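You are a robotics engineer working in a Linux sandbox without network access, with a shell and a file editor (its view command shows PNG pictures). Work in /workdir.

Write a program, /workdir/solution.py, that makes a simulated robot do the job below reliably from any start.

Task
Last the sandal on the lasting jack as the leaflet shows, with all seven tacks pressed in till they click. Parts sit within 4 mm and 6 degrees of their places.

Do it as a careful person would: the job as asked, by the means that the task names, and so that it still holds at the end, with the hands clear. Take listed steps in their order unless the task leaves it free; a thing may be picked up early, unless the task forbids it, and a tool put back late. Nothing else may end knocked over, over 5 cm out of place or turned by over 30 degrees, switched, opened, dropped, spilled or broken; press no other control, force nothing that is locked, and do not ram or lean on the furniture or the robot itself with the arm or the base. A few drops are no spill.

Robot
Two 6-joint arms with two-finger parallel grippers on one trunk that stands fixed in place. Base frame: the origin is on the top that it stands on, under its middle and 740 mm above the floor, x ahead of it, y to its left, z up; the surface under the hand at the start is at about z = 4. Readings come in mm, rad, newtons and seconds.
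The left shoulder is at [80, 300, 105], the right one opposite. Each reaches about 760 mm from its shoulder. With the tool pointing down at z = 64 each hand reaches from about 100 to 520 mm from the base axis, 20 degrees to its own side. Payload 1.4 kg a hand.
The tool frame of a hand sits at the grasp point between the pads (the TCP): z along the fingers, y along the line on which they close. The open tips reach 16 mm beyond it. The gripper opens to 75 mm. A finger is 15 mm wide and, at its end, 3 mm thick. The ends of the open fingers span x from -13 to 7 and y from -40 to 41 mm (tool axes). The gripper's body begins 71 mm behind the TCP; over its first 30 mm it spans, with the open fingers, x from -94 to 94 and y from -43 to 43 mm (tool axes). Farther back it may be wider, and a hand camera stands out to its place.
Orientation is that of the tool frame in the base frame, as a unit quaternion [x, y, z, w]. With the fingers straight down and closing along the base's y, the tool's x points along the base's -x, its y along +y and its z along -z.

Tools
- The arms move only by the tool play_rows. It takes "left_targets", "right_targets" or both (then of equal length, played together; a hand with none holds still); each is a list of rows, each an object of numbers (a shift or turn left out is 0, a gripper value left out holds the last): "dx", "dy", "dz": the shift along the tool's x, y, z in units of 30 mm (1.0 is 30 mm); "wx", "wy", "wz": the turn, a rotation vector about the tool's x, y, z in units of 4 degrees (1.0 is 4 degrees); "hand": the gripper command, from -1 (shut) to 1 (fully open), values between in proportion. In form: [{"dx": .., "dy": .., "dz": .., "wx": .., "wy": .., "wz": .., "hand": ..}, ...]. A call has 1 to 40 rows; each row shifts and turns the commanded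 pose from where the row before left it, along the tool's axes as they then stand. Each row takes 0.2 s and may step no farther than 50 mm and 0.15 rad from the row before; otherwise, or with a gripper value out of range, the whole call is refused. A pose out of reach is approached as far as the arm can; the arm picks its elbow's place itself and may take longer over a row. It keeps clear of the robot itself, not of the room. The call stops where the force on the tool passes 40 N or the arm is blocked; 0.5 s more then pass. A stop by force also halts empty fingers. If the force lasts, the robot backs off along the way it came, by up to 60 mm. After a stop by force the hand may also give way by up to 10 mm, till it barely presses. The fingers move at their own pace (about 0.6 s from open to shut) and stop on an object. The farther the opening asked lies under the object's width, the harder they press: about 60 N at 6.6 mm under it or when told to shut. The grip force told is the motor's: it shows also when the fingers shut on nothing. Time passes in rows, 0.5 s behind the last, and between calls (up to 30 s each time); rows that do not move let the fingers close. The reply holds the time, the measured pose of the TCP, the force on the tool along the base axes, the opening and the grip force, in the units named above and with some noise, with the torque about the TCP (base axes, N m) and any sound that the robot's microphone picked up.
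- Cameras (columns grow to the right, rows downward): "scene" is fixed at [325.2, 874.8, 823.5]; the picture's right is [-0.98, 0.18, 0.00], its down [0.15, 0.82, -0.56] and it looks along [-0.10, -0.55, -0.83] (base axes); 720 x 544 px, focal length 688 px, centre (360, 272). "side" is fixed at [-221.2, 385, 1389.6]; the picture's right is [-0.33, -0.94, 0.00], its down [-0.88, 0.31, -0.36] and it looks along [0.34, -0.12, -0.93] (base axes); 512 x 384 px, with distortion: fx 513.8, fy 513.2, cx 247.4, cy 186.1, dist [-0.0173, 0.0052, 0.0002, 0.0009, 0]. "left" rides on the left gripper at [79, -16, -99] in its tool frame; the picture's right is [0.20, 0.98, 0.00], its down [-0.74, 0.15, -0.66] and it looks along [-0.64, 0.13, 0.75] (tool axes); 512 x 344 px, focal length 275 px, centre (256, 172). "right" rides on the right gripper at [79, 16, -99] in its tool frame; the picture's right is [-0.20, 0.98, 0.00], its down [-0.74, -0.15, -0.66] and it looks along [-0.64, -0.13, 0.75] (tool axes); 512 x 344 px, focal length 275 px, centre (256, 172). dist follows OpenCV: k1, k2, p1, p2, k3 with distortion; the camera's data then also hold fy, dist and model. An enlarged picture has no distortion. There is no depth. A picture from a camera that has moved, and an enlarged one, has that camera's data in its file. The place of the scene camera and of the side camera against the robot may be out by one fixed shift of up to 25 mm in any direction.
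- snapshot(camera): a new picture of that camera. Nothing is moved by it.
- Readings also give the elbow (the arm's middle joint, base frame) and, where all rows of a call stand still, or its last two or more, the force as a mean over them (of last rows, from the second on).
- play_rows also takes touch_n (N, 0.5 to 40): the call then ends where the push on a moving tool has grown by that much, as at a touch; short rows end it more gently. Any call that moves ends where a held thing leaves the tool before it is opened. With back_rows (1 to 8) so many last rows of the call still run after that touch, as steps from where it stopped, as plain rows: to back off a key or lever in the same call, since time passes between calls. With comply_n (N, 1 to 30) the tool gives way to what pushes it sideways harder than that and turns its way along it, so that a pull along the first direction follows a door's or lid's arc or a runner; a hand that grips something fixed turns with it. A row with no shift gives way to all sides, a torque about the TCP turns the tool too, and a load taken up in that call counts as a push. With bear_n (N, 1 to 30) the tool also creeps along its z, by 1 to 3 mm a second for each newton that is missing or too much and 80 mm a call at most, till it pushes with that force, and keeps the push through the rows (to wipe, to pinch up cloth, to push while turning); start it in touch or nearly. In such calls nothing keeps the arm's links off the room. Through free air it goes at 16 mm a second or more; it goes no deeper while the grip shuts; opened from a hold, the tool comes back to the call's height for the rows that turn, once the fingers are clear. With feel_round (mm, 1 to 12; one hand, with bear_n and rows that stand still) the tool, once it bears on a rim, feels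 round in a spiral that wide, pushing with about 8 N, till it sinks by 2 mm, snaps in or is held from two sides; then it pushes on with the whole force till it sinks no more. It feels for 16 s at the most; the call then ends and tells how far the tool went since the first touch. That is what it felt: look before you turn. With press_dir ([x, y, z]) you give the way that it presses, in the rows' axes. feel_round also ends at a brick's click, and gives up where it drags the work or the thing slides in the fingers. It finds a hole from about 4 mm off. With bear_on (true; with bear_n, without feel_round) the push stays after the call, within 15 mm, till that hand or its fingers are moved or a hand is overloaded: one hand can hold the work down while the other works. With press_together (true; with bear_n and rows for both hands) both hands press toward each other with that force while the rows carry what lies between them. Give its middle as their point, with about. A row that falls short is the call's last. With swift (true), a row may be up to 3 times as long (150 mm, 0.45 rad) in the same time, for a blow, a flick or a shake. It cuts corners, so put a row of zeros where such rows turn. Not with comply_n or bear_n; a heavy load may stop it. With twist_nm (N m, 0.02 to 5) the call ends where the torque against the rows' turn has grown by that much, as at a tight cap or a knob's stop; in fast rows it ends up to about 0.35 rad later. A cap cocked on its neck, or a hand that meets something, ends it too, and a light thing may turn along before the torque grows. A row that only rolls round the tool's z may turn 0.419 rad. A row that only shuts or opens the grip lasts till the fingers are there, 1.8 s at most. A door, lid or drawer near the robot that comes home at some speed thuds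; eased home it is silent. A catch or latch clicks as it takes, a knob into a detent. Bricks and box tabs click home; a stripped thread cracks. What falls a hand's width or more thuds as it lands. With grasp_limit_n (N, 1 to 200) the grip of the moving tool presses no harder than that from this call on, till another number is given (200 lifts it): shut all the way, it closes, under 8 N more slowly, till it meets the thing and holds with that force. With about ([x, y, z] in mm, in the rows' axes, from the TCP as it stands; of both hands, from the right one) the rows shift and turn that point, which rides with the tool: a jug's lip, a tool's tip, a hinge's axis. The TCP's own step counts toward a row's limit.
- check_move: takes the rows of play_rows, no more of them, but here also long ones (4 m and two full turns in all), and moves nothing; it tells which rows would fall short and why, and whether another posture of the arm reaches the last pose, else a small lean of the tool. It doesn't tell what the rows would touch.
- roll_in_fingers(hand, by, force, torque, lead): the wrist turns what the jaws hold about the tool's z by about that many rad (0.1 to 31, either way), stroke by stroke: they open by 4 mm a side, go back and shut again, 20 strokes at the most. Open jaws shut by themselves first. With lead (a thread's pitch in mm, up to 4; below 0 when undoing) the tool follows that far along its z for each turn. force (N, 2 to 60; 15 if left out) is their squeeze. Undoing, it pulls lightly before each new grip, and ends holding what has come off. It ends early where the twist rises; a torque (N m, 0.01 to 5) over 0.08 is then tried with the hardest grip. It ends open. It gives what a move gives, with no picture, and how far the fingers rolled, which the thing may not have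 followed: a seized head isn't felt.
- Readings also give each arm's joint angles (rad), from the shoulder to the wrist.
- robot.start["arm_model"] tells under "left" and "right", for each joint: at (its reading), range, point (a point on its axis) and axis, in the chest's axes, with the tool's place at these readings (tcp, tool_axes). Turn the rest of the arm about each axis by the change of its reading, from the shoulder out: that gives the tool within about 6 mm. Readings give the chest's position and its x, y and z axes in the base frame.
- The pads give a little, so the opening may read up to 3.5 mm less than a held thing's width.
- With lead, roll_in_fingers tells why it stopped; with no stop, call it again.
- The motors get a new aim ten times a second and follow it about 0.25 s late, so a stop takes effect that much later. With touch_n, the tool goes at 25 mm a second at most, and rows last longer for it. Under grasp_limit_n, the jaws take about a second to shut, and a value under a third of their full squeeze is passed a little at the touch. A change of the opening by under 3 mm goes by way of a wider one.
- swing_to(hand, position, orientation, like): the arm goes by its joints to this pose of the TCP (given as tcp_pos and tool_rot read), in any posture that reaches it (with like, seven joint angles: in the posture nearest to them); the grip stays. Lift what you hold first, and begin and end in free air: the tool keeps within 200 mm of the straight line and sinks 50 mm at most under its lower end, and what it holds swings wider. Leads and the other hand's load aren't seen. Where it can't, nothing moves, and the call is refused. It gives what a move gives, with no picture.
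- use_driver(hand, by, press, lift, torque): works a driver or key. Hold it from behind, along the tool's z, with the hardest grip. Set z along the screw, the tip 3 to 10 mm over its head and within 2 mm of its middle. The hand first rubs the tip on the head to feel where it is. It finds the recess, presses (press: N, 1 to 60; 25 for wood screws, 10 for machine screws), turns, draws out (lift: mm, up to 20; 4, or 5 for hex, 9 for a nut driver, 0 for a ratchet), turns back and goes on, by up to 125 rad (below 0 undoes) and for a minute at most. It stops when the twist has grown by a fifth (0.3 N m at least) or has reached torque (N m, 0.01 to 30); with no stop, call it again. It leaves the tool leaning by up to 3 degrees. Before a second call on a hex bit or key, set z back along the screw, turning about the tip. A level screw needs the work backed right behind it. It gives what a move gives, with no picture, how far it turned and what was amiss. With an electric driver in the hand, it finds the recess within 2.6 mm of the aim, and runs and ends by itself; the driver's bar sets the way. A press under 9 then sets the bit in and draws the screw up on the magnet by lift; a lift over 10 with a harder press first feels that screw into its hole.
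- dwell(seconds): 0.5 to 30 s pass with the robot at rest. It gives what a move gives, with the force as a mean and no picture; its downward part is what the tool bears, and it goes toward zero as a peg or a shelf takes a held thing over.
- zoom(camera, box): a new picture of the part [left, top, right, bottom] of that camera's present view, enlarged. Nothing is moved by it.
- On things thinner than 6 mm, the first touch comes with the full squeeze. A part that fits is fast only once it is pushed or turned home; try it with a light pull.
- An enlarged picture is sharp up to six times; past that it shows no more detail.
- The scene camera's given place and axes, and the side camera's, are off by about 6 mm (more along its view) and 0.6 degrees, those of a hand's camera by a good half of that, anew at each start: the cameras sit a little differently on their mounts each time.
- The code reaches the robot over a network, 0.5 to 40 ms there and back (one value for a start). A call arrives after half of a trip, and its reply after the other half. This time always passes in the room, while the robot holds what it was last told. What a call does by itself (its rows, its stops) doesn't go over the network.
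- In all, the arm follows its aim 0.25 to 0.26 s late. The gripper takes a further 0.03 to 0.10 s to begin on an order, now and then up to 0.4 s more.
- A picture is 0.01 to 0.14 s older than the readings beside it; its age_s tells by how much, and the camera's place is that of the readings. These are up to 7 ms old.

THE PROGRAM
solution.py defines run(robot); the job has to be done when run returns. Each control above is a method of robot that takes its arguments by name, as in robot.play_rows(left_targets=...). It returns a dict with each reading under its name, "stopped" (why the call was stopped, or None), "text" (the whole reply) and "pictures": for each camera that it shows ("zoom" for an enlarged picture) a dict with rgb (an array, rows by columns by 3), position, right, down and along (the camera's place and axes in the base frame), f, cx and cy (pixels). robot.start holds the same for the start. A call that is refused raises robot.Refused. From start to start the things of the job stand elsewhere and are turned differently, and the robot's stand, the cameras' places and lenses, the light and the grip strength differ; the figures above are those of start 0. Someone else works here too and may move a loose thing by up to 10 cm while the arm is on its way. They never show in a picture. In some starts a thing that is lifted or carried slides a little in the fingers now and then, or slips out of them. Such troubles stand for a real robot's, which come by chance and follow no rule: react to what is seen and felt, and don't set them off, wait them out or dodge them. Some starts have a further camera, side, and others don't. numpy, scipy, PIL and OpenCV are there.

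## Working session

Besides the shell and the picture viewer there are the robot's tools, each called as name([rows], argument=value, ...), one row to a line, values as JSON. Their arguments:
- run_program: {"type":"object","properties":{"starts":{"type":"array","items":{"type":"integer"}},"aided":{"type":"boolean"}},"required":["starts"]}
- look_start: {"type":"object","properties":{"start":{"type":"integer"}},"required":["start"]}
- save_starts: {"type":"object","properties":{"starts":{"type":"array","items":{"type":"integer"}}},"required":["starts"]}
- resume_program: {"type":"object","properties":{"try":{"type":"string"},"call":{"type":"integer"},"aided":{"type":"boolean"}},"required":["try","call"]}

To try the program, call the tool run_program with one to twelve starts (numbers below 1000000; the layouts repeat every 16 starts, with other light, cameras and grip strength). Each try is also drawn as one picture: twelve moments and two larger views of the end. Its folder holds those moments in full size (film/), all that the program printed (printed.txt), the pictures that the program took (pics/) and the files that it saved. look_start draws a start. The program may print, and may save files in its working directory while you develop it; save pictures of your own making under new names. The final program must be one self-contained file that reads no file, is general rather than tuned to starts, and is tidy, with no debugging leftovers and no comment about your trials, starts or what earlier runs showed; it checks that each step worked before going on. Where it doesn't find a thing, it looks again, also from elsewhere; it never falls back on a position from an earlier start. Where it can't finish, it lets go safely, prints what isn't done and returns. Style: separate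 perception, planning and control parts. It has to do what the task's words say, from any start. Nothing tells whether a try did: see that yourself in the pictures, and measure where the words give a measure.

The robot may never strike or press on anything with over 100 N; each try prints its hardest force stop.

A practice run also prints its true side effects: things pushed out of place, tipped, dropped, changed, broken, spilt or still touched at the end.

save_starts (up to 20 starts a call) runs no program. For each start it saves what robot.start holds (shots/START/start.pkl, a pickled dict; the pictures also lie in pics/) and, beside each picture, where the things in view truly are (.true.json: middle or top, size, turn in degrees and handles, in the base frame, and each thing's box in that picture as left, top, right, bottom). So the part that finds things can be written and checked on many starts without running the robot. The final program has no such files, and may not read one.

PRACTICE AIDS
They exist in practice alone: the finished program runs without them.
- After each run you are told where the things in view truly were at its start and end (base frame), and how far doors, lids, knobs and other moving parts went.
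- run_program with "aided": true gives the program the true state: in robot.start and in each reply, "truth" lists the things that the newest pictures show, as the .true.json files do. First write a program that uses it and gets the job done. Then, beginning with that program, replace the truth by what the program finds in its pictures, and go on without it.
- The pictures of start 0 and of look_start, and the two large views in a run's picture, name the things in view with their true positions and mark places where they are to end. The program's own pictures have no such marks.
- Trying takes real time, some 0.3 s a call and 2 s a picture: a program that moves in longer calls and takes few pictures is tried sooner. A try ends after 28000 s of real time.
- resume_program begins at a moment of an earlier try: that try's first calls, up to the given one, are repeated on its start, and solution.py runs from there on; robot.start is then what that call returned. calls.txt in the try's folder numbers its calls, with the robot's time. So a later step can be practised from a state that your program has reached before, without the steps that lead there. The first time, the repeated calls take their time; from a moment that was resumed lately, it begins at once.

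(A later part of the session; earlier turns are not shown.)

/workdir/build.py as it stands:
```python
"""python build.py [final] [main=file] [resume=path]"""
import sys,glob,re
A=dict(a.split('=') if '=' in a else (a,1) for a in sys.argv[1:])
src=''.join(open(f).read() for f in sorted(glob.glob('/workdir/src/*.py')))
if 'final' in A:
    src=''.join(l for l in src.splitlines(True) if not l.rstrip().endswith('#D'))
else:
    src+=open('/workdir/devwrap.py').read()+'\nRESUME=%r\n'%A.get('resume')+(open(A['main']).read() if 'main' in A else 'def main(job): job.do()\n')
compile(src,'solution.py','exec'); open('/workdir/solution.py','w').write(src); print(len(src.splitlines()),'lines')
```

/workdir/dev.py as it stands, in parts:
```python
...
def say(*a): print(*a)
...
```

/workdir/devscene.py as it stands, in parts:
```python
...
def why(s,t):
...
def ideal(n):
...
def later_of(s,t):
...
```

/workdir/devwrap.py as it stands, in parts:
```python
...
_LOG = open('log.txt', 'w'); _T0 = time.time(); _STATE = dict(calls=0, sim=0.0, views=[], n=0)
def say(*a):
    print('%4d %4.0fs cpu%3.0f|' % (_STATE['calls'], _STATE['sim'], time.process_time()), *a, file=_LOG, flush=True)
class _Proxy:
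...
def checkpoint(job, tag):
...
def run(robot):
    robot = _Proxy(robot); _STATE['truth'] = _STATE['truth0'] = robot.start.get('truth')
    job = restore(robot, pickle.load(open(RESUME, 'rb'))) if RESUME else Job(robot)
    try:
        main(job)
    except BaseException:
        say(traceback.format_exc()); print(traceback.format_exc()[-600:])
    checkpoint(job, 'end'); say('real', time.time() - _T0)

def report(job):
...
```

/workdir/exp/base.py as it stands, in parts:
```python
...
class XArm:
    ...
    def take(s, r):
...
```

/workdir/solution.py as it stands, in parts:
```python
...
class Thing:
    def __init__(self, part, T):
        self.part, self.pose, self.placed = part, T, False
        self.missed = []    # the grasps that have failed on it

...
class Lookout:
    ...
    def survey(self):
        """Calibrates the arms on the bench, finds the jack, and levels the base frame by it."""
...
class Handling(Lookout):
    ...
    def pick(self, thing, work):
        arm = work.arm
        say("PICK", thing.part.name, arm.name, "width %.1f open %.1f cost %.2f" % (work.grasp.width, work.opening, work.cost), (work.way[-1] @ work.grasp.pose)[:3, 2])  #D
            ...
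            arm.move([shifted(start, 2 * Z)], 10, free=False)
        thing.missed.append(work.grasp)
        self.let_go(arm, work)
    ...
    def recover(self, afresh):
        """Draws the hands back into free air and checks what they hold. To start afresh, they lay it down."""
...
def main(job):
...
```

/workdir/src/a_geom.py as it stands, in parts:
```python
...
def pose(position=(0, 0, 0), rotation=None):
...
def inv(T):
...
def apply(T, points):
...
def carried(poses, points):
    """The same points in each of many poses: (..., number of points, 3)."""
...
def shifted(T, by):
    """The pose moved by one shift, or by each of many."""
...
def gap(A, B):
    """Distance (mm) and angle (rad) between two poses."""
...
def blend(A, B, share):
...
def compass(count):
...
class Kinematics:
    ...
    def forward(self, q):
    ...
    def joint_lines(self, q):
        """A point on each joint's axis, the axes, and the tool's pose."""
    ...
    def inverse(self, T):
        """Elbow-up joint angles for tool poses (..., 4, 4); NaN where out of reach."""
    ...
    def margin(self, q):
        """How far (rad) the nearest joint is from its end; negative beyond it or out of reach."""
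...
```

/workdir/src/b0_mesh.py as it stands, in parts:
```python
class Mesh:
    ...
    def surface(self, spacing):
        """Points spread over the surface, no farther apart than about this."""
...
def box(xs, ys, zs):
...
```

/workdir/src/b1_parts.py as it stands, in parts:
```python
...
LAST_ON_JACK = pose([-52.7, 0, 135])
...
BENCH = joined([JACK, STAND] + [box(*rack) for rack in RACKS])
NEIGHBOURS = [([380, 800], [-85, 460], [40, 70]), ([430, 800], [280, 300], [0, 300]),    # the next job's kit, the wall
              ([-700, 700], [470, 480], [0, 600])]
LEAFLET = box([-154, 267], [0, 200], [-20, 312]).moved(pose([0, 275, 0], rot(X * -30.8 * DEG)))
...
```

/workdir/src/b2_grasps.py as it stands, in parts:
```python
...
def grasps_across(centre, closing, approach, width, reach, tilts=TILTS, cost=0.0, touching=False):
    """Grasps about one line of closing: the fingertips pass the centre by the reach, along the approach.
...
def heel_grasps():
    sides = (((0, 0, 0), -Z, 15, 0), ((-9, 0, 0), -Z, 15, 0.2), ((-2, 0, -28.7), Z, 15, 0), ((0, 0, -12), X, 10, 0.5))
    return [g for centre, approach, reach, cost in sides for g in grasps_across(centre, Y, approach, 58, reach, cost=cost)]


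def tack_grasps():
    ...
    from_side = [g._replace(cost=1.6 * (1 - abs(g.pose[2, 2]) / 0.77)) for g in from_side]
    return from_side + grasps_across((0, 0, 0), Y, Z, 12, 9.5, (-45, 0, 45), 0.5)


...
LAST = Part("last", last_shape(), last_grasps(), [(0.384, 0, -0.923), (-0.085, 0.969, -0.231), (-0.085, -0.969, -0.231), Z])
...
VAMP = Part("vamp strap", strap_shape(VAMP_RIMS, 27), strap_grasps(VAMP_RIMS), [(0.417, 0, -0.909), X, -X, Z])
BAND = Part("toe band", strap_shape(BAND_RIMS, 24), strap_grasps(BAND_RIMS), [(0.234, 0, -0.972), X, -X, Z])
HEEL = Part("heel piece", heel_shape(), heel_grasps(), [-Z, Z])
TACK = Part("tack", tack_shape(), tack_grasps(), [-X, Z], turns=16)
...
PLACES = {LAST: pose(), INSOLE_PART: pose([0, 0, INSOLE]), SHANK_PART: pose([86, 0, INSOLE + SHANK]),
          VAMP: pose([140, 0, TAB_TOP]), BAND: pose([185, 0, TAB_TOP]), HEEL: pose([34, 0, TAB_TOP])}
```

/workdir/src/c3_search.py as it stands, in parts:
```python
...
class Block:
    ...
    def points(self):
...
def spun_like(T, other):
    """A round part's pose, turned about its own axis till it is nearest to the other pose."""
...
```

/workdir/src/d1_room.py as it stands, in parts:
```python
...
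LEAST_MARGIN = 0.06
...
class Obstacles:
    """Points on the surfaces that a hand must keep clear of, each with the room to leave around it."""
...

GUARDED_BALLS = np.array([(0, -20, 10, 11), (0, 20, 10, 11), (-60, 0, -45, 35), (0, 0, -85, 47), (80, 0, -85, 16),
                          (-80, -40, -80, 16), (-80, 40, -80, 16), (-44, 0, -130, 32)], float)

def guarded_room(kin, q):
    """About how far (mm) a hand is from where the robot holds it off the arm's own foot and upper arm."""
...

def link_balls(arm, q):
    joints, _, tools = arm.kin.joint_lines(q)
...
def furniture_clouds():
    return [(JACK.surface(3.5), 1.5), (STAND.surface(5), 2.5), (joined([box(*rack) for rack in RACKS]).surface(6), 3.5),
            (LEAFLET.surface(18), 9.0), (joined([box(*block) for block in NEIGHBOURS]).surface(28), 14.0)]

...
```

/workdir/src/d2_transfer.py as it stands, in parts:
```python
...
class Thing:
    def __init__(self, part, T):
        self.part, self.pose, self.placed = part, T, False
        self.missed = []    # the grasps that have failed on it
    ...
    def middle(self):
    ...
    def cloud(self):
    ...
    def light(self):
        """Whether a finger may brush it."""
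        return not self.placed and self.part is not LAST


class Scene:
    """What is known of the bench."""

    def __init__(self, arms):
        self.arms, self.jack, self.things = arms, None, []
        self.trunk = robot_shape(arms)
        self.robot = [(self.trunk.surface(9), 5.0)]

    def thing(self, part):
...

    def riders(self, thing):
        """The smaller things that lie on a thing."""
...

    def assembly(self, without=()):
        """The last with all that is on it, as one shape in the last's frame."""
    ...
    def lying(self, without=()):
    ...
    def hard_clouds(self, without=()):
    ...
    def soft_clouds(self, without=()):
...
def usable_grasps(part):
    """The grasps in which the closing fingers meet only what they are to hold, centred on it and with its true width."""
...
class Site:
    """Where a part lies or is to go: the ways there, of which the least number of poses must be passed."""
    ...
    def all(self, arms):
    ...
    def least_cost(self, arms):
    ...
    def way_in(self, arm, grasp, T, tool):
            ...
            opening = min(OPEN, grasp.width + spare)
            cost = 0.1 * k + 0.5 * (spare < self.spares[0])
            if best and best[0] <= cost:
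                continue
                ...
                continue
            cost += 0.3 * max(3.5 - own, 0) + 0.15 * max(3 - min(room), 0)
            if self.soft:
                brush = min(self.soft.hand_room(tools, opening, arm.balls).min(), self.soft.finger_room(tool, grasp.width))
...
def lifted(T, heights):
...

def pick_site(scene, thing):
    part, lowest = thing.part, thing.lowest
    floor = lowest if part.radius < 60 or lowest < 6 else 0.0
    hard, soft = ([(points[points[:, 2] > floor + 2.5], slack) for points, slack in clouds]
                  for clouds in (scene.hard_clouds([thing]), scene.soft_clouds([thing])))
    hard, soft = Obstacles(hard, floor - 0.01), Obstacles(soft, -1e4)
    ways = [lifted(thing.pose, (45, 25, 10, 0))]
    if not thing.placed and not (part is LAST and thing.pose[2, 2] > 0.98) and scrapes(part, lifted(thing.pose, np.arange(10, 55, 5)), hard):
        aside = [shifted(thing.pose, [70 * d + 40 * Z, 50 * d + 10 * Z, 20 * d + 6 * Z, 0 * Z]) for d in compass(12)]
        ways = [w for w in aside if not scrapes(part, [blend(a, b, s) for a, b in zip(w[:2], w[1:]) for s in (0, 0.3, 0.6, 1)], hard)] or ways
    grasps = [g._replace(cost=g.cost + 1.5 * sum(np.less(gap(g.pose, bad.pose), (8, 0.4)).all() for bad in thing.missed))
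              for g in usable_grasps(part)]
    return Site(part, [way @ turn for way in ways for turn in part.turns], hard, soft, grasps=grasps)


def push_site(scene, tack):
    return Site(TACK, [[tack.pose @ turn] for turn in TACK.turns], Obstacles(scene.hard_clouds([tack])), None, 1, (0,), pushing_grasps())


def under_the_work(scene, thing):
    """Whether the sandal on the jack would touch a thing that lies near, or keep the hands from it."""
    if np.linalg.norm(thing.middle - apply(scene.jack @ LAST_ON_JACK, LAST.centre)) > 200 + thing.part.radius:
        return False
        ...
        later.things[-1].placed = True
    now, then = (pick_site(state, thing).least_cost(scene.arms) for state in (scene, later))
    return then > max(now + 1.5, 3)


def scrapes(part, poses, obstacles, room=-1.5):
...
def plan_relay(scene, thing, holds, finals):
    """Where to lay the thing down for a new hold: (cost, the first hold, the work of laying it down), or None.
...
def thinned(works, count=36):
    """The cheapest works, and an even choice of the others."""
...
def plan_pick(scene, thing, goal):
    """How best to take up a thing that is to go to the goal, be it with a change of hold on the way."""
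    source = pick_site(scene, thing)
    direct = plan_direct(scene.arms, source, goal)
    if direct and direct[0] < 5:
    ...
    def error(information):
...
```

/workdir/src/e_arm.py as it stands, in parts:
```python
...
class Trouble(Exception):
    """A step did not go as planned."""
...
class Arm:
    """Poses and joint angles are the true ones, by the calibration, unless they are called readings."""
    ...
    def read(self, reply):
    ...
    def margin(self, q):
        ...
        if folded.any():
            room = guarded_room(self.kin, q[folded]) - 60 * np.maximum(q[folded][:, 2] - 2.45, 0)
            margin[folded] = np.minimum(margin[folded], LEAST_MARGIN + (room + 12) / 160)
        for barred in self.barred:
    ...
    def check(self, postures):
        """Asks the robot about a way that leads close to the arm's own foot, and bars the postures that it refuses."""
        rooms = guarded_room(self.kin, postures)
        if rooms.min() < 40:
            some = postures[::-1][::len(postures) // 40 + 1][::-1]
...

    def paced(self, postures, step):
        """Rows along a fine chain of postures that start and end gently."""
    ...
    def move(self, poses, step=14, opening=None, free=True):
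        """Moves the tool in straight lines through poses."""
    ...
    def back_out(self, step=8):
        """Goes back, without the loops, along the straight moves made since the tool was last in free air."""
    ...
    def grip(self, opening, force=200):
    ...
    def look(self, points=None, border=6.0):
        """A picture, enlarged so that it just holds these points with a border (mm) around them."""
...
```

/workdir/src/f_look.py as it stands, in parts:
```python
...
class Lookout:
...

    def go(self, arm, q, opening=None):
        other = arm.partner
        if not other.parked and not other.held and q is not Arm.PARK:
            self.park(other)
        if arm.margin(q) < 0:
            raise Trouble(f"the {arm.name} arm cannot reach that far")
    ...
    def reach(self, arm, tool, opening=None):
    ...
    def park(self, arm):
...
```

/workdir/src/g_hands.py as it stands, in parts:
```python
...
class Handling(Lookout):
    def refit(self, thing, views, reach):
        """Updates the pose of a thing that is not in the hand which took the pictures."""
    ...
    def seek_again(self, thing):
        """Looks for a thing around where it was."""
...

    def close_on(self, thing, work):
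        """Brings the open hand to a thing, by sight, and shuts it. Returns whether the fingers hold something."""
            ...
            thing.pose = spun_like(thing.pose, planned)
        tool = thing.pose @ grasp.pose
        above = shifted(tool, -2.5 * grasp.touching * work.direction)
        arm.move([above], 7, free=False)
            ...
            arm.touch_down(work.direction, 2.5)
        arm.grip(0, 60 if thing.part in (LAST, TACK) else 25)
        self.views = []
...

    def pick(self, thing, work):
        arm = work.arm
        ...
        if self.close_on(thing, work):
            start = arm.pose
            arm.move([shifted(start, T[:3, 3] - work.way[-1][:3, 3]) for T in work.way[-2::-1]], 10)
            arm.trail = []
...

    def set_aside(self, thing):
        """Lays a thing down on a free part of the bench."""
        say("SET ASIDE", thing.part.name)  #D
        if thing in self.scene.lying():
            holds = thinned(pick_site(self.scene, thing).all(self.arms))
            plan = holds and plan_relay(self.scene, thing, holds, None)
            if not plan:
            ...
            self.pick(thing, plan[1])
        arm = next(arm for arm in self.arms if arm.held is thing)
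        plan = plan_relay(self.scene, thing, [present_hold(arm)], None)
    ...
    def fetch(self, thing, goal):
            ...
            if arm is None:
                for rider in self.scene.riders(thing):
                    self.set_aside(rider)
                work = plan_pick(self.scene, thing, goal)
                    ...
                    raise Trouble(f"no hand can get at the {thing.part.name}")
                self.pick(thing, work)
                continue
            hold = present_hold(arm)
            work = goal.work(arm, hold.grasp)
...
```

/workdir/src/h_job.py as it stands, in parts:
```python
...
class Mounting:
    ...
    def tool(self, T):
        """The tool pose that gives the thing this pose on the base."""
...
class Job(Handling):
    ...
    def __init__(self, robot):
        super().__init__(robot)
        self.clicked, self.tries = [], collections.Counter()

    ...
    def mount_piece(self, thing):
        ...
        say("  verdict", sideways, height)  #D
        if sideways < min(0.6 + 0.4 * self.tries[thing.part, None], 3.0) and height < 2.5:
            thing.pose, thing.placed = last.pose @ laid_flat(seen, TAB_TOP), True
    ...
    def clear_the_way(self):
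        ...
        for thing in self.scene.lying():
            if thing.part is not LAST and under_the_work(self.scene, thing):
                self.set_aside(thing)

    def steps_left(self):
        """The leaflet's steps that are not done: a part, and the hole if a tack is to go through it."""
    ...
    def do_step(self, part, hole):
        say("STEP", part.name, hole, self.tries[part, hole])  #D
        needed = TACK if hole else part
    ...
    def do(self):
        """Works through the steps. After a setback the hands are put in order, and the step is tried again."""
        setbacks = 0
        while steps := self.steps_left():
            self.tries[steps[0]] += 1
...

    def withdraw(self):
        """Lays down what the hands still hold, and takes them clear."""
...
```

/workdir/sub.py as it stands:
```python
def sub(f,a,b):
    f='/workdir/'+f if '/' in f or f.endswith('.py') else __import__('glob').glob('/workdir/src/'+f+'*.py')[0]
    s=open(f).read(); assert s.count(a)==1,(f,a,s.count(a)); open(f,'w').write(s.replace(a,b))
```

View /tmp/a.png

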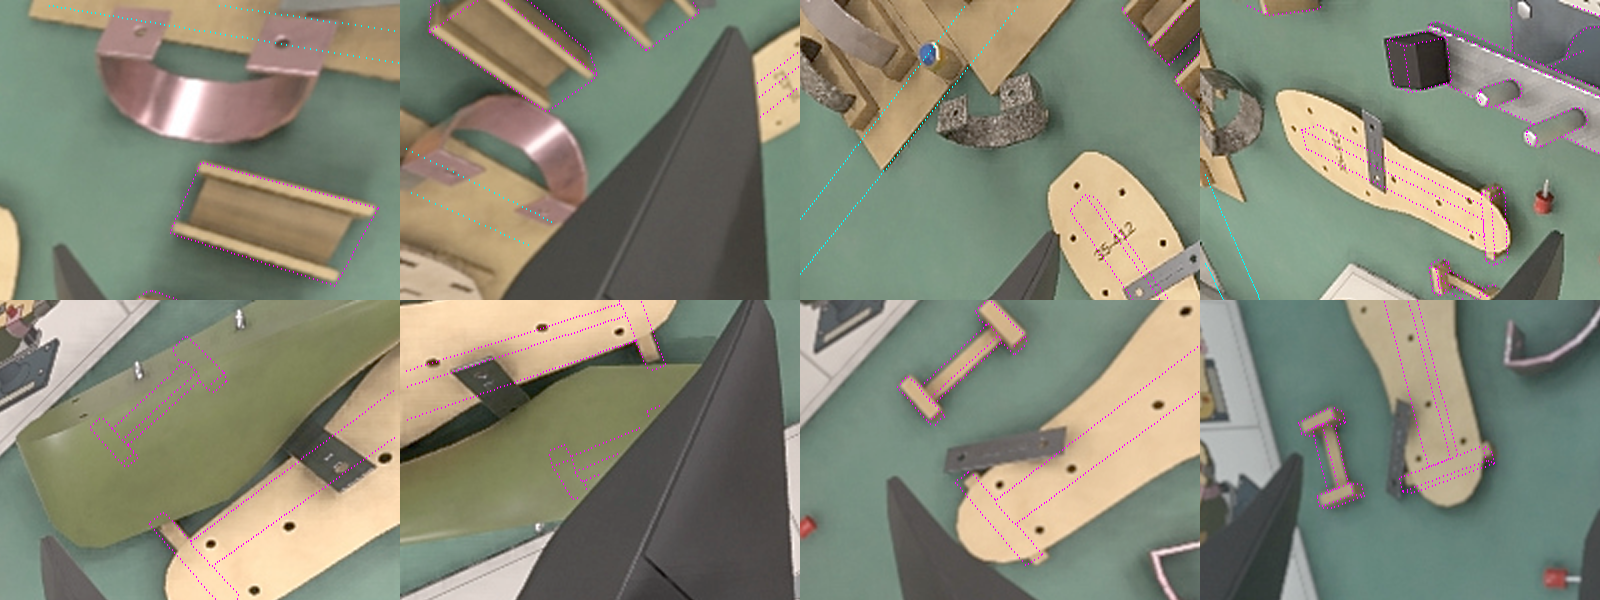

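```bash
cd /workdir && python - <<'E'
from sub import sub
sub('b1_','''NEIGHBOURS = [([380, 800], [-85, 460], [40, 70]), ([430, 800], [280, 300], [0, 300]),    # the next job's kit, the wall
              ([-700, 700], [470, 480], [0, 600])]''','''NEXT_KIT = box([378, 440], [-85, 460], [0, 10]) + box([398, 460], [-85, 460], [10, 46])
NEIGHBOURS = [([450, 800], [-85, 460], [40, 70]), ([430, 800], [280, 300], [0, 300]), ([-700, 700], [470, 480], [0, 600])]''')
sub('d1_','''(LEAFLET.surface(18), 9.0), (joined''','''(LEAFLET.surface(18), 9.0), (NEXT_KIT.surface(9), 5.0),
            (joined''')
sub('d1_','''GUARDED_BALLS = np.array([(0, -20, 10, 11), (0, 20, 10, 11), (-60''','''GUARDED_BALLS = np.array([(0, -2, 10, 11), (0, 2, 10, 11), (-60''')
s=open('src/d1_room.py').read()
a=s.index('def guarded_room'); b=s.index('def link_balls')
s=s[:a]+'''def guarded_room(kin, q, opening):
    """About how far (mm) a hand is from where the robot holds it off the arms' feet, the trunk and its own upper arm."""
    def off_rod(a, b):
        share = np.clip(((balls - a) * (b - a)).sum(-1) / ((b - a) ** 2).sum(-1), 0, 1)
        return np.linalg.norm(balls - a - share[..., None] * (b - a), axis=-1)

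    joints, _, tools = kin.joint_lines(q)
    balls = GUARDED_BALLS[:, :3].copy()
    balls[:2, 1] += [-opening / 2, opening / 2]
    balls = carried(tools, balls)
    rooms = [off_rod(joints[..., 1:2, :], joints[..., 2:3, :]) - 27, off_rod(0 * Z, 40 * Z) - 45]
    for foot in (kin.base * [1, 1, 0], kin.base * [1, -1, 0]):
        rooms += [off_rod(foot, foot + 105 * Z) - 57, off_rod(foot - 68 * Y, foot + 68 * Y) - 59]
    return (np.min(rooms, 0) - GUARDED_BALLS[:, 3]).min(-1)


'''+s[b:]
open('src/d1_room.py','w').write(s)
sub('e_','''            room = guarded_room(self.kin, q[folded]) - 60 * np.maximum(q[folded][:, 2] - 2.45, 0)
            margin[folded] = np.minimum(margin[folded], LEAST_MARGIN + (room + 12) / 160)''','''            room = guarded_room(self.kin, q[folded], 20) - 60 * np.maximum(q[folded][:, 2] - 2.45, 0)
            margin[folded] = np.minimum(margin[folded], LEAST_MARGIN + (room + 22) / 190)''')
sub('e_','''        """Asks the robot about a way that leads close to the arm's own foot, and bars the postures that it refuses."""
        rooms = guarded_room(self.kin, postures)
        if rooms.min() < 40:''','''        """Asks the robot about a way that leads close to its own body, and bars the postures that it refuses."""
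        rooms = guarded_room(self.kin, postures, self.opening)
        if rooms.min() < 40:''')
sub('e_','''    def paced(self''','''    def may_reach(self, tool, opening):
        """Asks the robot about a tool pose close to its own body, and bars the posture if it is refused."""
        q = self.kin.inverse(tool)
        if guarded_room(self.kin, q, opening) > 30:
            return True
        if abs(opening - self.opening) > 3:
            self.grip(opening)
        rows = self.rows([self.kin.forward(q - self.calibration.error(q) + self.bias)])
        allowed = "no clear posture" not in self.robot.check_move(**{self.name + "_targets": rows})["text"]
        self.barred += [q] * (not allowed)
        say("  may reach", self.name, tool[:3, 3].round(), allowed)  #D
        return allowed

    def paced(self''')
sub('d2_','''            cost += 0.3 * max(3.5 - own, 0) + 0.15 * max(3 - min(room), 0)
''','''            guard = guarded_room(arm.kin, q[0], opening)
            if guard < -25:
                continue
            cost += 0.3 * max(3.5 - own, 0) + 0.15 * max(3 - min(room), 0) + 0.1 * max(12 - guard, 0)
''')
sub('b2_','''    return [g for centre, approach, reach, cost in sides for g in grasps_across(centre, Y, approach, 58, reach, cost=cost)]
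''','''    grasps = [g for centre, approach, reach, cost in sides for g in grasps_across(centre, Y, approach, 58, reach, cost=cost)]
    for centre, closing in (((4, 18.4, 0), Y), ((4, -18.4, 0), Y), ((-28.3, 0, 0), X)):
        grasps += grasps_across(centre, closing, -Z, 21, 9, (-30, 0, 30), 1.5)
    return grasps
''')
sub('b2_','''    return from_side + grasps_across((0, 0, 0), Y, Z, 12, 9.5, (-45, 0, 45), 0.5)
''','''    in_a_corner = [g for aside in (-3, 0, 3) for g in grasps_across((0, aside, -1), Z, -X, 26, 4.2, (-25, 0, 25), 2.5 + abs(aside) / 6)]
    in_a_corner += grasps_across((0, 0, -6), Y, Z, 2.8, 3.5, (-45, 0, 45), 2.5)
    return from_side + grasps_across((0, 0, 0), Y, Z, 12, 9.5, (-45, 0, 45), 0.5) + in_a_corner
''')
sub('d2_','''    return Site(part, [way @ turn for way in ways for turn in part.turns], hard, soft, grasps=grasps)
''','''    return Site(part, [way @ turn for way in ways for turn in part.turns], hard, soft, spares=(24, 12, 7), grasps=grasps)
''')
sub('d2_','''            cost = 0.1 * k + 0.5 * (spare < self.spares[0])
''','''            cost = 0.1 * k + 0.5 * self.spares.index(spare)
''')
E
cat > t_hard.py <<'E'
from devscene import *
for n in map(int,sys.argv[1:]):
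    job=ideal(n); s=job.scene
    for t in s.things:
        now=pick_site(s,t).least_cost(s.arms)
        if now>4:
            L=later_of(s,t); then=pick_site(L,t).least_cost(s.arms)
            B=copy.copy(s); B.things=[t]; bare=pick_site(B,t).least_cost(s.arms)
            if then>4: print(n,t.part.name[:4],t.middle.round(),apply(inv(s.jack),t.middle).round(),'ax',t.pose[:3,2].round(1),'%.1f %.1f %.1f'%(now,then,bare),why(B,t) if bare>20 else '',flush=True)
E
python t_hard.py 1 4 5 7 8 10 12 13 15; python - <<'E'
from dev import *
print([(round(g.width,1),round(g.cost,1)) for g in usable_grasps(TACK)][::2]); print([(round(g.width,1),round(g.cost,1)) for g in usable_grasps(HEEL)][-18::2])
E
```

```text
5 last [334. -12.  27.] [42. 64. 27.] ax [ 0.5 -0.8  0.4] 4.1 4.1 4.1 
5 heel [ 58. 138.  16.] [-104. -214.   16.] ax [ 0. -0.  1.] inf inf inf {'hand': 17}
5 tack [345. 218.   6.] [-188.   71.    6.] ax [ 0.5 -0.8 -0. ] inf inf inf {'hand': 114}
5 tack [380. 208.   6.] [-179.  106.    6.] ax [-0.4 -0.9 -0. ] inf inf inf {'hand': 33}
7 last [ 458. -117.   26.] [158. 179.  26.] ax [ 0.7 -0.3  0.6] 12.0 12.0 5.0 
7 shan [ 442. -129.    4.] [170. 163.   4.] ax [0.4 0.1 0.9] inf inf inf {}
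7 tack [444. 112.   6.] [-71. 172.   6.] ax [ 0.9 -0.4  0. ] inf inf inf {'hand': 54}
7 tack [128. 265.   6.] [-232. -140.    6.] ax [-1. -0.  0.] inf inf inf {'hand': 11}
7 tack [400. 254.   6.] [-214.  132.    6.] ax [-1.   0.2 -0. ] inf inf inf {'hand': 51, 'wayin': 1}
8 shan [443. -85.   4.] [109. 167.   4.] ax [ 0.3 -0.   0.9] inf inf inf {'hand': 14, 'wayin': 6}
10 tack [459. 162.   6.] [-119.  180.    6.] ax [-0.1  1.   0. ] inf inf inf {'hand': 87}
10 tack [ 278. -127.    6.] [167.  -6.   6.] ax [ 0. -1.  0.] 8.8 inf 0.6 
10 tack [294. -60.   6.] [100.  11.   6.] ax [-1.   0.2 -0. ] 10.6 inf 2.7 
12 last [532. 181.  28.] [-155.  257.   28.] ax [ 0.9 -0.2  0.2] 4.1 4.1 4.1 
13 tack [113. 235.   6.] [-100. -166.    6.] ax [0.8 0.6 0. ] inf inf inf {'hand': 3, 'wayin': 4}
13 tack [303. 348.   6.] [-210.   26.    6.] ax [-0.2 -1.   0. ] inf inf inf {'hand': 158}
15 heel [140. 301.  16.] [-265. -121.   16.] ax [0. 0. 1.] 4.7 4.7 4.7 
[(np.float64(11.9), np.float64(0.0)), (np.float64(11.9), np.float64(0.2)), (np.float64(11.9), np.float64(0.5)), (np.float64(11.9), np.float64(0.9)), (np.float64(11.9), np.float64(1.6)), (np.float64(11.9), np.float64(0.9)), (np.float64(11.9), np.float64(0.5)), (np.float64(11.9), np.float64(0.2)), (np.float64(11.9), np.float64(0.0)), (np.float64(11.9), np.float64(0.9)), (np.float64(11.9), np.float64(0.5)), (np.float64(11.9), np.float64(0.9)), (np.float64(26.0), np.float64(3.1)), (np.float64(26.0), np.float64(3.0)), (np.float64(26.0), np.float64(3.1)), (np.float64(26.0), np.float64(2.6)), (np.float64(26.0), np.float64(2.5)), (np.float64(26.0), np.float64(2.6)), (np.float64(26.0), np.float64(3.1)), (np.float64(26.0), np.float64(3.0)), (np.float64(26.0), np.float64(3.1)), (np.float64(2.6), np.float64(2.9)), (np.float64(2.6), np.float64(2.5)),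 (np.float64(2.6), np.float64(2.9))]
[(np.float64(58.2), np.float64(0.5)), (np.float64(58.2), np.float64(0.6)), (np.float64(58.2), np.float64(0.7)), (np.float64(58.2), np.float64(0.9)), (np.float64(21.5), np.float64(1.7)), (np.float64(21.5), np.float64(1.5)), (np.float64(21.5), np.float64(1.7)), (np.float64(21.6), np.float64(1.6)), (np.float64(21.6), np.float64(1.7))]
```

```bash
cd /workdir && python - <<'E'
from sub import sub
sub('b2_','''    in_a_corner = [g for aside in (-3, 0, 3) for g in grasps_across((0, aside, -1), Z, -X, 26, 4.2, (-25, 0, 25), 2.5 + abs(aside) / 6)]
    in_a_corner += grasps_across((0, 0, -6), Y, Z, 2.8, 3.5, (-45, 0, 45), 2.5)
''','''    in_a_corner = [g for aside in (-3.5, 0, 3.5) for g in grasps_across((0, aside, -1), Z, -X, 26, 4.2, (-25, 0, 25), 2.5 + abs(aside) / 6)]
    in_a_corner += grasps_across((0, 0, -6), Y, Z, 2.8, 3.5, (-45, 0, 45), 2.5)
    for height, width in ((13, 12), (1, 12), (-9, 2.8)):
        in_a_corner += grasps_across((0, 0, height), Y, -X, width, 4.2, (-25, 0, 25), 2.0 + (width < 12))
''')
s=open('src/d2_transfer.py').read()
a=s.index('def pick_site'); b=s.index('def push_site')
s=s[:a]+'''def pick_site(scene, thing):
    """The ways to take a thing up. Where none leaves the usual room around the hand, less will do."""
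    part, lowest = thing.part, thing.lowest
    floor = lowest if part.radius < 60 or lowest < 6 else 0.0
    clouds, soft = ([(points[points[:, 2] > floor + 2.5], slack) for points, slack in clouds]
                    for clouds in (scene.hard_clouds([thing]), scene.soft_clouds([thing])))
    hard, soft = Obstacles(clouds, floor - 0.01), Obstacles(soft, -1e4)
    ways = [lifted(thing.pose, (45, 25, 10, 0))]
    if not (part is LAST and thing.pose[2, 2] > 0.98) and scrapes(part, lifted(thing.pose, np.arange(20, 55, 5)), hard, -3):
        aside = [shifted(thing.pose, [70 * d + 40 * Z, 50 * d + 10 * Z, 20 * d + 6 * Z, 0 * Z]) for d in compass(12)]
        ways = [w for w in aside if not scrapes(part, [blend(a, b, s) for a, b in zip(w[:2], w[1:]) for s in (0, 0.3, 0.6, 1)], hard)] or ways
    for less in (0, 1.7, 3.4, 5):
        grasps = [g._replace(cost=g.cost + less + 1.5 * sum(np.less(gap(g.pose, bad.pose), (8, 0.4)).all() for bad in thing.missed))
                  for g in usable_grasps(part)]
        hard = Obstacles([(points, max(slack - less, -1)) for points, slack in clouds], floor - 0.01) if less else hard
        site = Site(part, [way @ turn for way in ways for turn in part.turns], hard, soft, spares=(24, 12, 7), grasps=grasps)
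        if np.isfinite(site.least_cost(scene.arms)):
            break
    return site


'''+s[b:]
open('src/d2_transfer.py','w').write(s)
sub('g_','''                self.pick(thing, work)
                continue
''','''                self.pick(thing, work)
                continue
''')
E
python t_hard.py 1 4 5 7 8 10 12 13 15
```

```text
5 last [334. -12.  27.] [42. 64. 27.] ax [ 0.5 -0.8  0.4] 4.1 4.1 4.1 
5 heel [ 58. 138.  16.] [-104. -214.   16.] ax [ 0. -0.  1.] 7.0 7.0 7.0 
5 tack [345. 218.   6.] [-188.   71.    6.] ax [ 0.5 -0.8 -0. ] 6.5 6.5 6.0 
5 tack [380. 208.   6.] [-179.  106.    6.] ax [-0.4 -0.9 -0. ] 5.9 5.9 5.9 
7 last [ 458. -117.   26.] [158. 179.  26.] ax [ 0.7 -0.3  0.6] 12.0 12.0 5.0 
7 shan [ 442. -129.    4.] [170. 163.   4.] ax [0.4 0.1 0.9] inf inf inf {}
7 tack [128. 265.   6.] [-232. -140.    6.] ax [-1. -0.  0.] inf inf inf {'hand': 10, 'links': 3}
7 tack [400. 254.   6.] [-214.  132.    6.] ax [-1.   0.2 -0. ] 5.7 5.7 5.7 
10 tack [459. 162.   6.] [-119.  180.    6.] ax [-0.1  1.   0. ] 6.3 6.3 6.3 
10 tack [ 278. -127.    6.] [167.  -6.   6.] ax [ 0. -1.  0.] 4.2 inf 0.6 
10 tack [294. -60.   6.] [100.  11.   6.] ax [-1.   0.2 -0. ] 10.6 inf 2.7 
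12 last [532. 181.  28.] [-155.  257.   28.] ax [ 0.9 -0.2  0.2] 4.1 4.1 4.1 
13 tack [113. 235.   6.] [-100. -166.    6.] ax [0.8 0.6 0. ] 6.2 6.2 6.2 
15 heel [140. 301.  16.] [-265. -121.   16.] ax [0. 0. 1.] 4.7 4.7 4.7 
```

```bash
cd /workdir && python - <<'E'
from sub import sub
s=open('src/g_hands.py').read()
a=s.index('    def close_on'); b=s.index('        tool = thing.pose @ grasp.pose\n')
s=s[:a]+'''    def size_up(self, thing, work, earlier=()):
        """Brings the open hand over a thing, or after an earlier look nearer to it, and measures it. Returns all the views."""
        arm, (back, reach) = work.arm, (16, 3) if earlier else (45, 8)
        before = thing.pose = thing.pose if earlier else work.way[-1]
        tool = shifted(thing.pose @ work.grasp.pose, -back * work.direction)
        if earlier:
            arm.move([tool])
        else:
            self.reach(arm, tool, work.opening)
        views = [*earlier, arm.look(apply(thing.pose, thing.part.corners), reach + 4)]
        if not self.refit(thing, views, reach):
            arm.back_out(14)
            self.seek_again(thing)
            raise Trouble(f"the {thing.part.name} is not where it was")
        if thing.part is TACK:
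            thing.pose = spun_like(thing.pose, before)
        return views

    def close_on(self, thing, work, views=None):
        """Brings the open hand to a thing, by sight, and shuts it. Returns whether the fingers hold something."""
        arm, grasp = work.arm, work.grasp
        self.size_up(thing, work, views or self.size_up(thing, work))
'''+s[b:]
s=s.replace('''arm.grip(0, 60 if thing.part in (LAST, TACK) else 25)''','''arm.grip(0, 60 if thing.part is LAST or thing.part is TACK and 5 < grasp.width < 20 else 25)''')
a=s.index('    def pick(self'); b=s.index('            start = arm.pose\n')
s=s[:a]+'''    def take(self, thing, plan):
        """Takes a thing up as the function plan says. It is asked anew if the robot or a close look speaks against it."""
        for rider in self.scene.riders(thing):
            self.set_aside(rider)
        for attempt in range(14):
            work = plan()
            if work is None:
                break
            arm, tool = work.arm, work.way[-1] @ work.grasp.pose
            self.make_way(arm)
            if arm.may_reach(tool, work.opening):
                say("PICK", thing.part.name, arm.name, "width %.1f open %.1f cost %.2f+%.2f" % (work.grasp.width, work.opening, work.cost, work.grasp.cost), tool[:3, 2])  #D
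                views = self.size_up(thing, work)
                as_planned = np.less(gap(tool, thing.pose @ work.grasp.pose), (2.5, 0.15)).all()
                if as_planned or pick_site(self.scene, thing).work(arm, work.grasp):
                    return self.pick(thing, work, views)
        raise Trouble(f"no hand can get at the {thing.part.name}")

    def pick(self, thing, work, views):
        arm = work.arm
        if self.close_on(thing, work, views):
'''+s[b:]
a=s.index('        if thing in self.scene.lying():\n            holds'); b=s.index('        arm = next(arm for arm in self.arms if arm.held is thing)')
s=s[:a]+'''        if thing in self.scene.lying():
            self.take(thing, lambda: plan_pick(self.scene, thing, None))
'''+s[b:]
a=s.index('                for rider in self.scene.riders(thing):\n                    self.set'); b=s.index('                continue\n            hold = present')
s=s[:a]+'''                self.take(thing, lambda: plan_pick(self.scene, thing, goal))
'''+s[b:]
s=s.replace("for attempt in range(14):","for _ in range(14):")
open('src/g_hands.py','w').write(s)
sub('f_','''    def go(self, arm, q, opening=None):
        other = arm.partner
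        if not other.parked and not other.held and q is not Arm.PARK:
            self.park(other)
''','''    def make_way(self, arm):
        if not arm.partner.parked and not arm.partner.held:
            self.park(arm.partner)

    def go(self, arm, q, opening=None):
        if q is not Arm.PARK:
            self.make_way(arm)
''')
sub('d2_','''    """How best to take up a thing that is to go to the goal, be it with a change of hold on the way."""
    source = pick_site(scene, thing)
''','''    """How best to take up a thing that is to go to the goal, be it with a change of hold on the way, or only aside."""
    source = pick_site(scene, thing)
    if goal is None:
        holds = thinned(source.all(scene.arms))
        relay = holds and plan_relay(scene, thing, holds, None)
        return relay[1] if relay else None
''')
sub('h_','''            if thing.part is not LAST and under_the_work(self.scene, thing):
                self.set_aside(thing)
''','''            if thing.part is not LAST and thing in self.scene.things and under_the_work(self.scene, thing):
                self.set_aside(thing)
''')
sub('d2_','''    now, then = (pick_site(state, thing).least_cost(scene.arms) for state in (scene, later))
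    return then > max(now + 1.5, 3)
''','''    alone = copy.copy(scene)
    alone.things = [t for t in scene.things if t.part is not LAST]
    now, then = (pick_site(state, thing).least_cost(scene.arms) for state in (alone, later))
    return then > max(now + 1.5, 3)
''')
E
sed -n '/^def under_the_work/,/^def scrapes/p' src/d2_transfer.py
```

```text
def under_the_work(scene, thing):
    """Whether the sandal on the jack would touch a thing that lies near, or keep the hands from it."""
    if np.linalg.norm(thing.middle - apply(scene.jack @ LAST_ON_JACK, LAST.centre)) > 200 + thing.part.radius:
        return False
    later = copy.copy(scene)
    later.things = [t for t in scene.things if t.part is not LAST]
    for part, place in PLACES.items():
        later.things.append(Thing(part, scene.jack @ LAST_ON_JACK @ place))
        later.things[-1].placed = True
    alone = copy.copy(scene)
    alone.things = [t for t in scene.things if t.part is not LAST]
    now, then = (pick_site(state, thing).least_cost(scene.arms) for state in (alone, later))
    return then > max(now + 1.5, 3)


def scrapes(part, poses, obstacles, room=-1.5):
```

```bash
cd /workdir && python - <<'E'
from sub import sub
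s=open('src/d2_transfer.py').read()
a=s.index('def under_the_work'); b=s.index('def scrapes')
s=s[:a]+'''def pick_cost(scene, thing):
    return pick_site(scene, thing).least_cost(scene.arms)


def under_the_work(scene, thing):
    """Whether the sandal on the jack would keep the hands from a thing that lies near."""
    if np.linalg.norm(thing.middle - apply(scene.jack @ LAST_ON_JACK, LAST.centre)) > 200 + thing.part.radius:
        return False
    alone, later = scene.with_only([thing]), scene.with_only([thing])
    for part, place in PLACES.items():
        later.things.append(Thing(part, scene.jack @ LAST_ON_JACK @ place, placed=True))
    return pick_cost(later, thing) > max(pick_cost(alone, thing) + 1.5, 3)


def hindrance(scene, thing, spared):
    """A loose thing, not one of the spared, that lies on a thing or keeps the hands from it."""
    cost = pick_cost(scene, thing)
    for other in scene.lying([thing, *spared]):
        if other.placed or np.linalg.norm(other.middle - thing.middle) > other.part.radius + thing.part.radius + 40:
            continue
        if other.lies_on(thing) and np.isfinite(pick_cost(scene, other)):
            return other
        if cost > 4 and pick_cost(scene.with_only(scene.lying([other])), thing) < cost - 3 and pick_cost(scene, other) < cost - 1:
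            return other
    return None


'''+s[b:]
a=s.index('    def riders'); b=s.index('    def assembly')
s=s[:a]+'''    def with_only(self, things):
        scene = copy.copy(self)
        scene.things = list(things)
        return scene

'''+s[b:]
s=s.replace('''    def __init__(self, part, T):
        self.part, self.pose, self.placed = part, T, False''','''    def __init__(self, part, T, placed=False):
        self.part, self.pose, self.placed = part, T, placed''')
s=s.replace('''        return not self.placed and self.part is not LAST

''','''        return not self.placed and self.part is not LAST

    def lies_on(self, other):
        """Whether it lies on a larger thing, or leans on it."""
        points, under = self.cloud[::3], other.cloud
        away, nearest = cKDTree(under).query(points, distance_upper_bound=4)
        near = np.isfinite(away)
        raised = self.middle[2] > other.lowest or self.part in (VAMP, BAND)
        return self.part.radius < other.part.radius and raised and near.any() and (points[near, 2] - under[nearest[near], 2]).max() > 0

''')
open('src/d2_transfer.py','w').write(s)
sub('g_','''    def take(self, thing, plan):
        """Takes a thing up as the function plan says. It is asked anew if the robot or a close look speaks against it."""
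        for rider in self.scene.riders(thing):
            self.set_aside(rider)
        for _ in range(14):
            work = plan()
''','''    def take(self, thing, goal, waiting=()):
        """Takes a thing up, after what hinders that. It is planned anew if the robot or a close look speaks against it."""
        waiting = [*waiting, thing]
        while other := hindrance(self.scene, thing, waiting):
            self.set_aside(other, waiting)
            waiting.append(other)
        for _ in range(14):
            work = plan_pick(self.scene, thing, goal)
''')
sub('g_','self.take(thing, lambda: plan_pick(self.scene, thing, None))','self.take(thing, None, waiting)')
sub('g_','self.take(thing, lambda: plan_pick(self.scene, thing, goal))','self.take(thing, goal)')
sub('g_','def set_aside(self, thing):','def set_aside(self, thing, waiting=()):')
E
cat > t_hind.py <<'E'
from devscene import *
for n in map(int,sys.argv[1:]):
    job=ideal(n); s=job.scene; t0=time.process_time()
    U=[t.part.name[:4] for t in s.things if t.part is not LAST and under_the_work(s,t)]
    H=[(t.part.name[:4],h.part.name[:4]) for t in s.things for h in [hindrance(s,t,[])] if h]
    print(n,U,H,round(time.process_time()-t0,1),flush=True)
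E
python t_hind.py 0 1 2 3 4 5 6 7 8 9 10 11 12 13 14 15; python build.py resume=/workdir/runs/027_start2/ck/0200.pkl
```

```text
0 ['vamp'] [('tack', 'vamp')] 2.6
1 ['shan'] [('tack', 'last')] 3.3
2 [] [('tack', 'last')] 1.1
3 ['tack', 'tack'] [('inso', 'shan')] 3.6
4 ['tack', 'tack', 'tack'] [] 5.5
5 ['tack'] [] 5.1
6 ['shan'] [('vamp', 'toe '), ('tack', 'last')] 3.7
7 [] [('last', 'inso'), ('inso', 'vamp')] 7.1
8 ['vamp', 'tack'] [('shan', 'inso')] 3.1
9 [] [('shan', 'inso')] 2.2
10 ['tack', 'tack', 'tack'] [('inso', 'shan'), ('vamp', 'tack'), ('tack', 'vamp'), ('tack', 'vamp')] 12.3
11 ['tack', 'tack'] [('inso', 'vamp')] 4.1
12 ['tack'] [] 8.1
13 ['tack'] [('inso', 'shan')] 1.7
14 [] [('inso', 'shan'), ('shan', 'inso')] 2.8
15 ['tack'] [('inso', 'shan')] 2.1
3209 lines
```

resume_program(try="027_start2", call=200)

```text
start 2: the program crashed; ended at 339 s after 11 calls; force stops 0; side effects: jack tack7 is still touched; picture: runs/039_start2/film.png
truly, at the start (base frame, mm): flat-soled last middle [423.0, 127.0, 56.0], turned -90.0 degrees; punched insole middle [413.0, -143.0, 15.0], turned -90.0 degrees; short shank middle [499.0, -163.0, 1.0], turned -156.0 degrees; pink vamp strap middle [367.0, 88.0, 17.0], turned 22.0 degrees; glitter toe band middle [125.0, -108.0, 16.0], turned 66.0 degrees; gold heel piece middle [145.0, 32.0, 14.0], turned -105.0 degrees; lasting tack middle [346.0, -87.0, 6.0], turned 18.0 degrees; lasting tack middle [210.0, -99.0, 6.0], turned 26.0 degrees; lasting tack middle [181.0, 302.0, 6.0], turned -167.0 degrees; lasting tack middle [510.0, 169.0, 6.0], turned -107.0 degrees; lasting tack middle [518.0, -29.0, 6.0], turned 117.0 degrees; lasting tack middle [189.0, 106.0, 6.0], turned 90.0 degrees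; lasting tack middle [332.0, 315.0, 6.0], turned -172.0 degrees; jewel stud middle [438.0, -394.0, 22.0], turned 0.0 degrees; bent shank middle [258.0, -372.0, 35.0], turned 0.0 degrees; tall silver strap middle [470.0, -462.0, 34.0], turned 0.0 degrees
truly, at the end (base frame, mm): flat-soled last middle [278.0, -28.0, 103.0], turned -90.0 degrees; punched insole middle [278.0, -28.0, 137.0], turned -90.0 degrees; short shank middle [278.0, -1.0, 140.0], turned -90.0 degrees; pink vamp strap middle [278.0, -56.0, 114.0], turned -92.0 degrees; glitter toe band middle [125.0, -108.0, 16.0], turned 66.0 degrees; gold heel piece middle [145.0, 32.0, 14.0], turned -105.0 degrees; lasting tack middle [210.0, -99.0, 6.0], turned 26.0 degrees; lasting tack middle [181.0, 302.0, 6.0], turned -167.0 degrees; lasting tack middle [510.0, 169.0, 6.0], turned -107.0 degrees; lasting tack middle [518.0, -29.0, 6.0], turned 117.0 degrees; lasting tack middle [189.0, 106.0, 6.0], turned 90.0 degrees; lasting tack middle [333.0, 316.0, 53.0], turned -170.0 degrees; tall silver strap middle [470.0, -462.0, 34.0], turned 0.0 degrees; padded heel pin middle [498.0, -546.0, 33.0], turned 0.0 degrees; jewel stud middle [438.0, -394.0, 22.0], turned 0.0 degrees; left footbed middle [311.0, -454.0, 33.0], turned 0.0 degrees
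^^^^^^^^^^^
  File "solution.py", line 3094, in do_step
    self.set_tack(part, hole)
    ~~~~~~~~~~~~~^^^^^^^^^^^^
  File "solution.py", line 3024, in set_tack
    checkpoint(self, "tack held")  #D
    ~~~~~~~~~~^^^^^^^^^^^^^^^^^^^
  File "solution.py", line 3181, in checkpoint
    os.makedirs('ck', exist_ok=True); pickle.dump(S, open('ck/%04d.pkl' % _STATE['calls'], 'wb')); say('CHECKPOINT', tag)
                                      ~~~~~~~~~~~^^^^^^^^^^^^^^^^^^^^^^^^^^^^^^^^^^^^^^^^^^^^^^^^
_pickle.PicklingError: Can't pickle <class '<run_path>.Part'>: import of module '<run_path>' failed

Traceback (most recent call last):
  File "solution.py", line 3203, in run
    checkpoint(job, 'end'); say('real', time.time() - _T0)
    ~~~~~~~~~~^^^^^^^^^^^^
  File "solution.py", line 3181, in checkpoint
    os.makedirs('ck', exist_ok=True); pickle.dump(S, open('ck/%04d.pkl' % _STATE['calls'], 'wb')); say('CHECKPOINT', tag)
                                      ~~~~~~~~~~~^^^^^^^^^^^^^^^^^^^^^^^^^^^^^^^^^^^^^^^^^^^^^^^^
_pickle.PicklingError: Can't pickle <class '<run_path>.Part'>: import of module '<run_path>' failed
```

```bash
cd /workdir && X="settle\|found \|blind\|touch \|measured\|CHECK\|watch\|refit\|in hand\|lined" W=150 ./lg "" 130
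```

```text
/workdir/runs/039_start2
 200 0s| STEP vamp strap (140, -27) 1
 200 0s| tack costs [np.float64(1.2), None, None, np.float64(0.7), np.float64(1.2), None, None]
 201 325s| PICK tack left width 11.9 open 35.9 cost 0.18+0.45 [0.08 -0.55 -0.83]
 209 338s| shut tack 10.7 56.2 for 11.9 [0.2 -0.5 -0.3] [0.1 0 -0.5]
 211 339s| Traceback (most recent call last):
_pickle.PicklingError: Can't pickle <class '<run_path>.Part'>: import of module '<run_path>' failed
```

```bash
cd /workdir && python - <<'E'
from sub import sub
sub('g_','thing.missed.append(work.grasp)','thing.missed.append(work.grasp.pose)')
sub('d2_','gap(g.pose, bad.pose)','gap(g.pose, bad)')
sub('d2_','# the grasps that have failed on it','# the poses of the grasps that have failed on it')
s=open('src/h_job.py').read()
s=s.replace("self.tries[thing.part, None]","self.tries").replace("self.clicked, self.tries = [], collections.Counter()","self.clicked, self.tries = [], 0").replace("self.tries[part, hole]","self.tries")
a=s.index('        setbacks = 0\n        while steps'); b=s.index('    def withdraw')
s=s[:a]+'''        for part, hole in self.steps_left():
            self.tries, setbacks = 0, []
            while (part, hole) in self.steps_left():
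                if self.tries == self.MOST_TRIES:
                    raise setbacks[-1] if setbacks else Trouble(f"the {part.name} does not come to its place")
                self.tries += 1
                try:
                    if setbacks:
                        self.recover(afresh=len(setbacks) > 1)
                    self.do_step(part, hole)
                    setbacks = []
                except Trouble as trouble:
                    say("TROUBLE", trouble)  #D
                    setbacks.append(trouble)
                checkpoint(self, "after step")  #D

'''+s[b:]
open('src/h_job.py','w').write(s)
w=open('devwrap.py').read()
w=w.replace("""    try:
        main(job)
    except BaseException:""","""    try:
        main(job)
    except Trouble as t:
        say('GAVE UP',t); print('GAVE UP',t); checkpoint(job, 'gave up'); job.withdraw()
    except BaseException:""")
w=w.replace("print(traceback.format_exc()[-600:])","print(traceback.format_exc()[-300:])")
w=w.replace("def say(*a):\n","np.set_printoptions(legacy='1.25')\ndef say(*a):\n")
open('devwrap.py','w').write(w)
b=open('build.py').read()
b=b.replace("'def main(job): job.do()\\n'","'def main(job):\\n    if job.scene.jack is None: job.survey()\\n    job.do(); job.withdraw(); say(\"DONE\"); print(\"DONE\")\\n'")
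open('build.py','w').write(b)
E
python build.py resume=/workdir/runs/027_start2/ck/0200.pkl; tail -4 solution.py
```

```text
3213 lines
RESUME='/workdir/runs/027_start2/ck/0200.pkl'
def main(job):
    if job.scene.jack is None: job.survey()
    job.do(); job.withdraw(); say("DONE"); print("DONE")
```

resume_program(try="027_start2", call=200)

```text
start 2: the program ran to its end; ended at 360 s after 25 calls; force stops 0; side effects: jack vamp is still touched; jack tack7 is still touched; picture: runs/040_start2/film.png
truly, at the start (base frame, mm): flat-soled last middle [423.0, 127.0, 56.0], turned -90.0 degrees; punched insole middle [413.0, -143.0, 15.0], turned -90.0 degrees; short shank middle [499.0, -163.0, 1.0], turned -156.0 degrees; pink vamp strap middle [367.0, 88.0, 17.0], turned 22.0 degrees; glitter toe band middle [125.0, -108.0, 16.0], turned 66.0 degrees; gold heel piece middle [145.0, 32.0, 14.0], turned -105.0 degrees; lasting tack middle [346.0, -87.0, 6.0], turned 18.0 degrees; lasting tack middle [210.0, -99.0, 6.0], turned 26.0 degrees; lasting tack middle [181.0, 302.0, 6.0], turned -167.0 degrees; lasting tack middle [510.0, 169.0, 6.0], turned -107.0 degrees; lasting tack middle [518.0, -29.0, 6.0], turned 117.0 degrees; lasting tack middle [189.0, 106.0, 6.0], turned 90.0 degrees; lasting tack middle [332.0, 315.0, 6.0], turned -172.0 degrees; jewel stud middle [438.0, -394.0, 22.0], turned 0.0 degrees; bent shank middle [258.0, -372.0, 35.0], turned 0.0 degrees; tall silver strap middle [470.0, -462.0, 34.0], turned 0.0 degrees
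truly, at the end (base frame, mm): flat-soled last middle [277.0, -28.0, 103.0], turned -90.0 degrees; punched insole middle [277.0, -29.0, 137.0], turned -90.0 degrees; short shank middle [277.0, -1.0, 140.0], turned -90.0 degrees; pink vamp strap middle [277.0, -56.0, 114.0], turned -92.0 degrees; glitter toe band middle [125.0, -108.0, 16.0], turned 66.0 degrees; gold heel piece middle [145.0, 32.0, 14.0], turned -105.0 degrees; lasting tack middle [346.0, -87.0, 6.0], turned 18.0 degrees; lasting tack middle [210.0, -99.0, 6.0], turned 26.0 degrees; lasting tack middle [181.0, 302.0, 6.0], turned -167.0 degrees; lasting tack middle [510.0, 169.0, 6.0], turned -107.0 degrees; lasting tack middle [518.0, -29.0, 6.0], turned 117.0 degrees; lasting tack middle [189.0, 106.0, 6.0], turned 90.0 degrees; lasting tack middle [249.0, -55.0, 139.0], turned 28.0 degrees; bent shank middle [258.0, -372.0, 35.0], turned 0.0 degrees; jewel stud middle [438.0, -394.0, 22.0], turned 0.0 degrees; left footbed middle [311.0, -454.0, 33.0], turned 0.0 degrees
get('time', _STATE['sim']); _STATE['reply'] = r
           ~~~~~~~~~~~~^^
Refused: row 1 steps farther than a row can; nothing moved
```

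```bash
cd /workdir && X="settle\|found \|blind\|touch \|measured\|CHECK\|watch\|refit\|in hand\|lined\|shut\|short" W=150 ./lg "" 130
```

```text
/workdir/runs/040_start2
 200 0s| STEP vamp strap (140, -27) 1
 200 0s| tack costs [1.2, None, None, 0.7, 1.2, None, None]
 201 325s| PICK tack left width 11.9 open 35.9 cost 0.18+0.45 [0.08 -0.55 -0.83]
 222 357s| pressed 4 [[-0.8 0.7 9]] [1.1 -1.6 3.4] False
 223 359s| pressed 6.5 [[-0.8 -0.7 3.5]] [-1.5 1 6.6] False
 224 360s| TEXT ['heard: snap']
 224 360s| pressed 9.5 [[-2 -0.5 -2.8]] [-0.7 -0.9 9.2] True
 225 360s| Traceback (most recent call last):
Refused: row 1 steps farther than a row can; nothing moved

 225 360s| real 40.03018236160278
```

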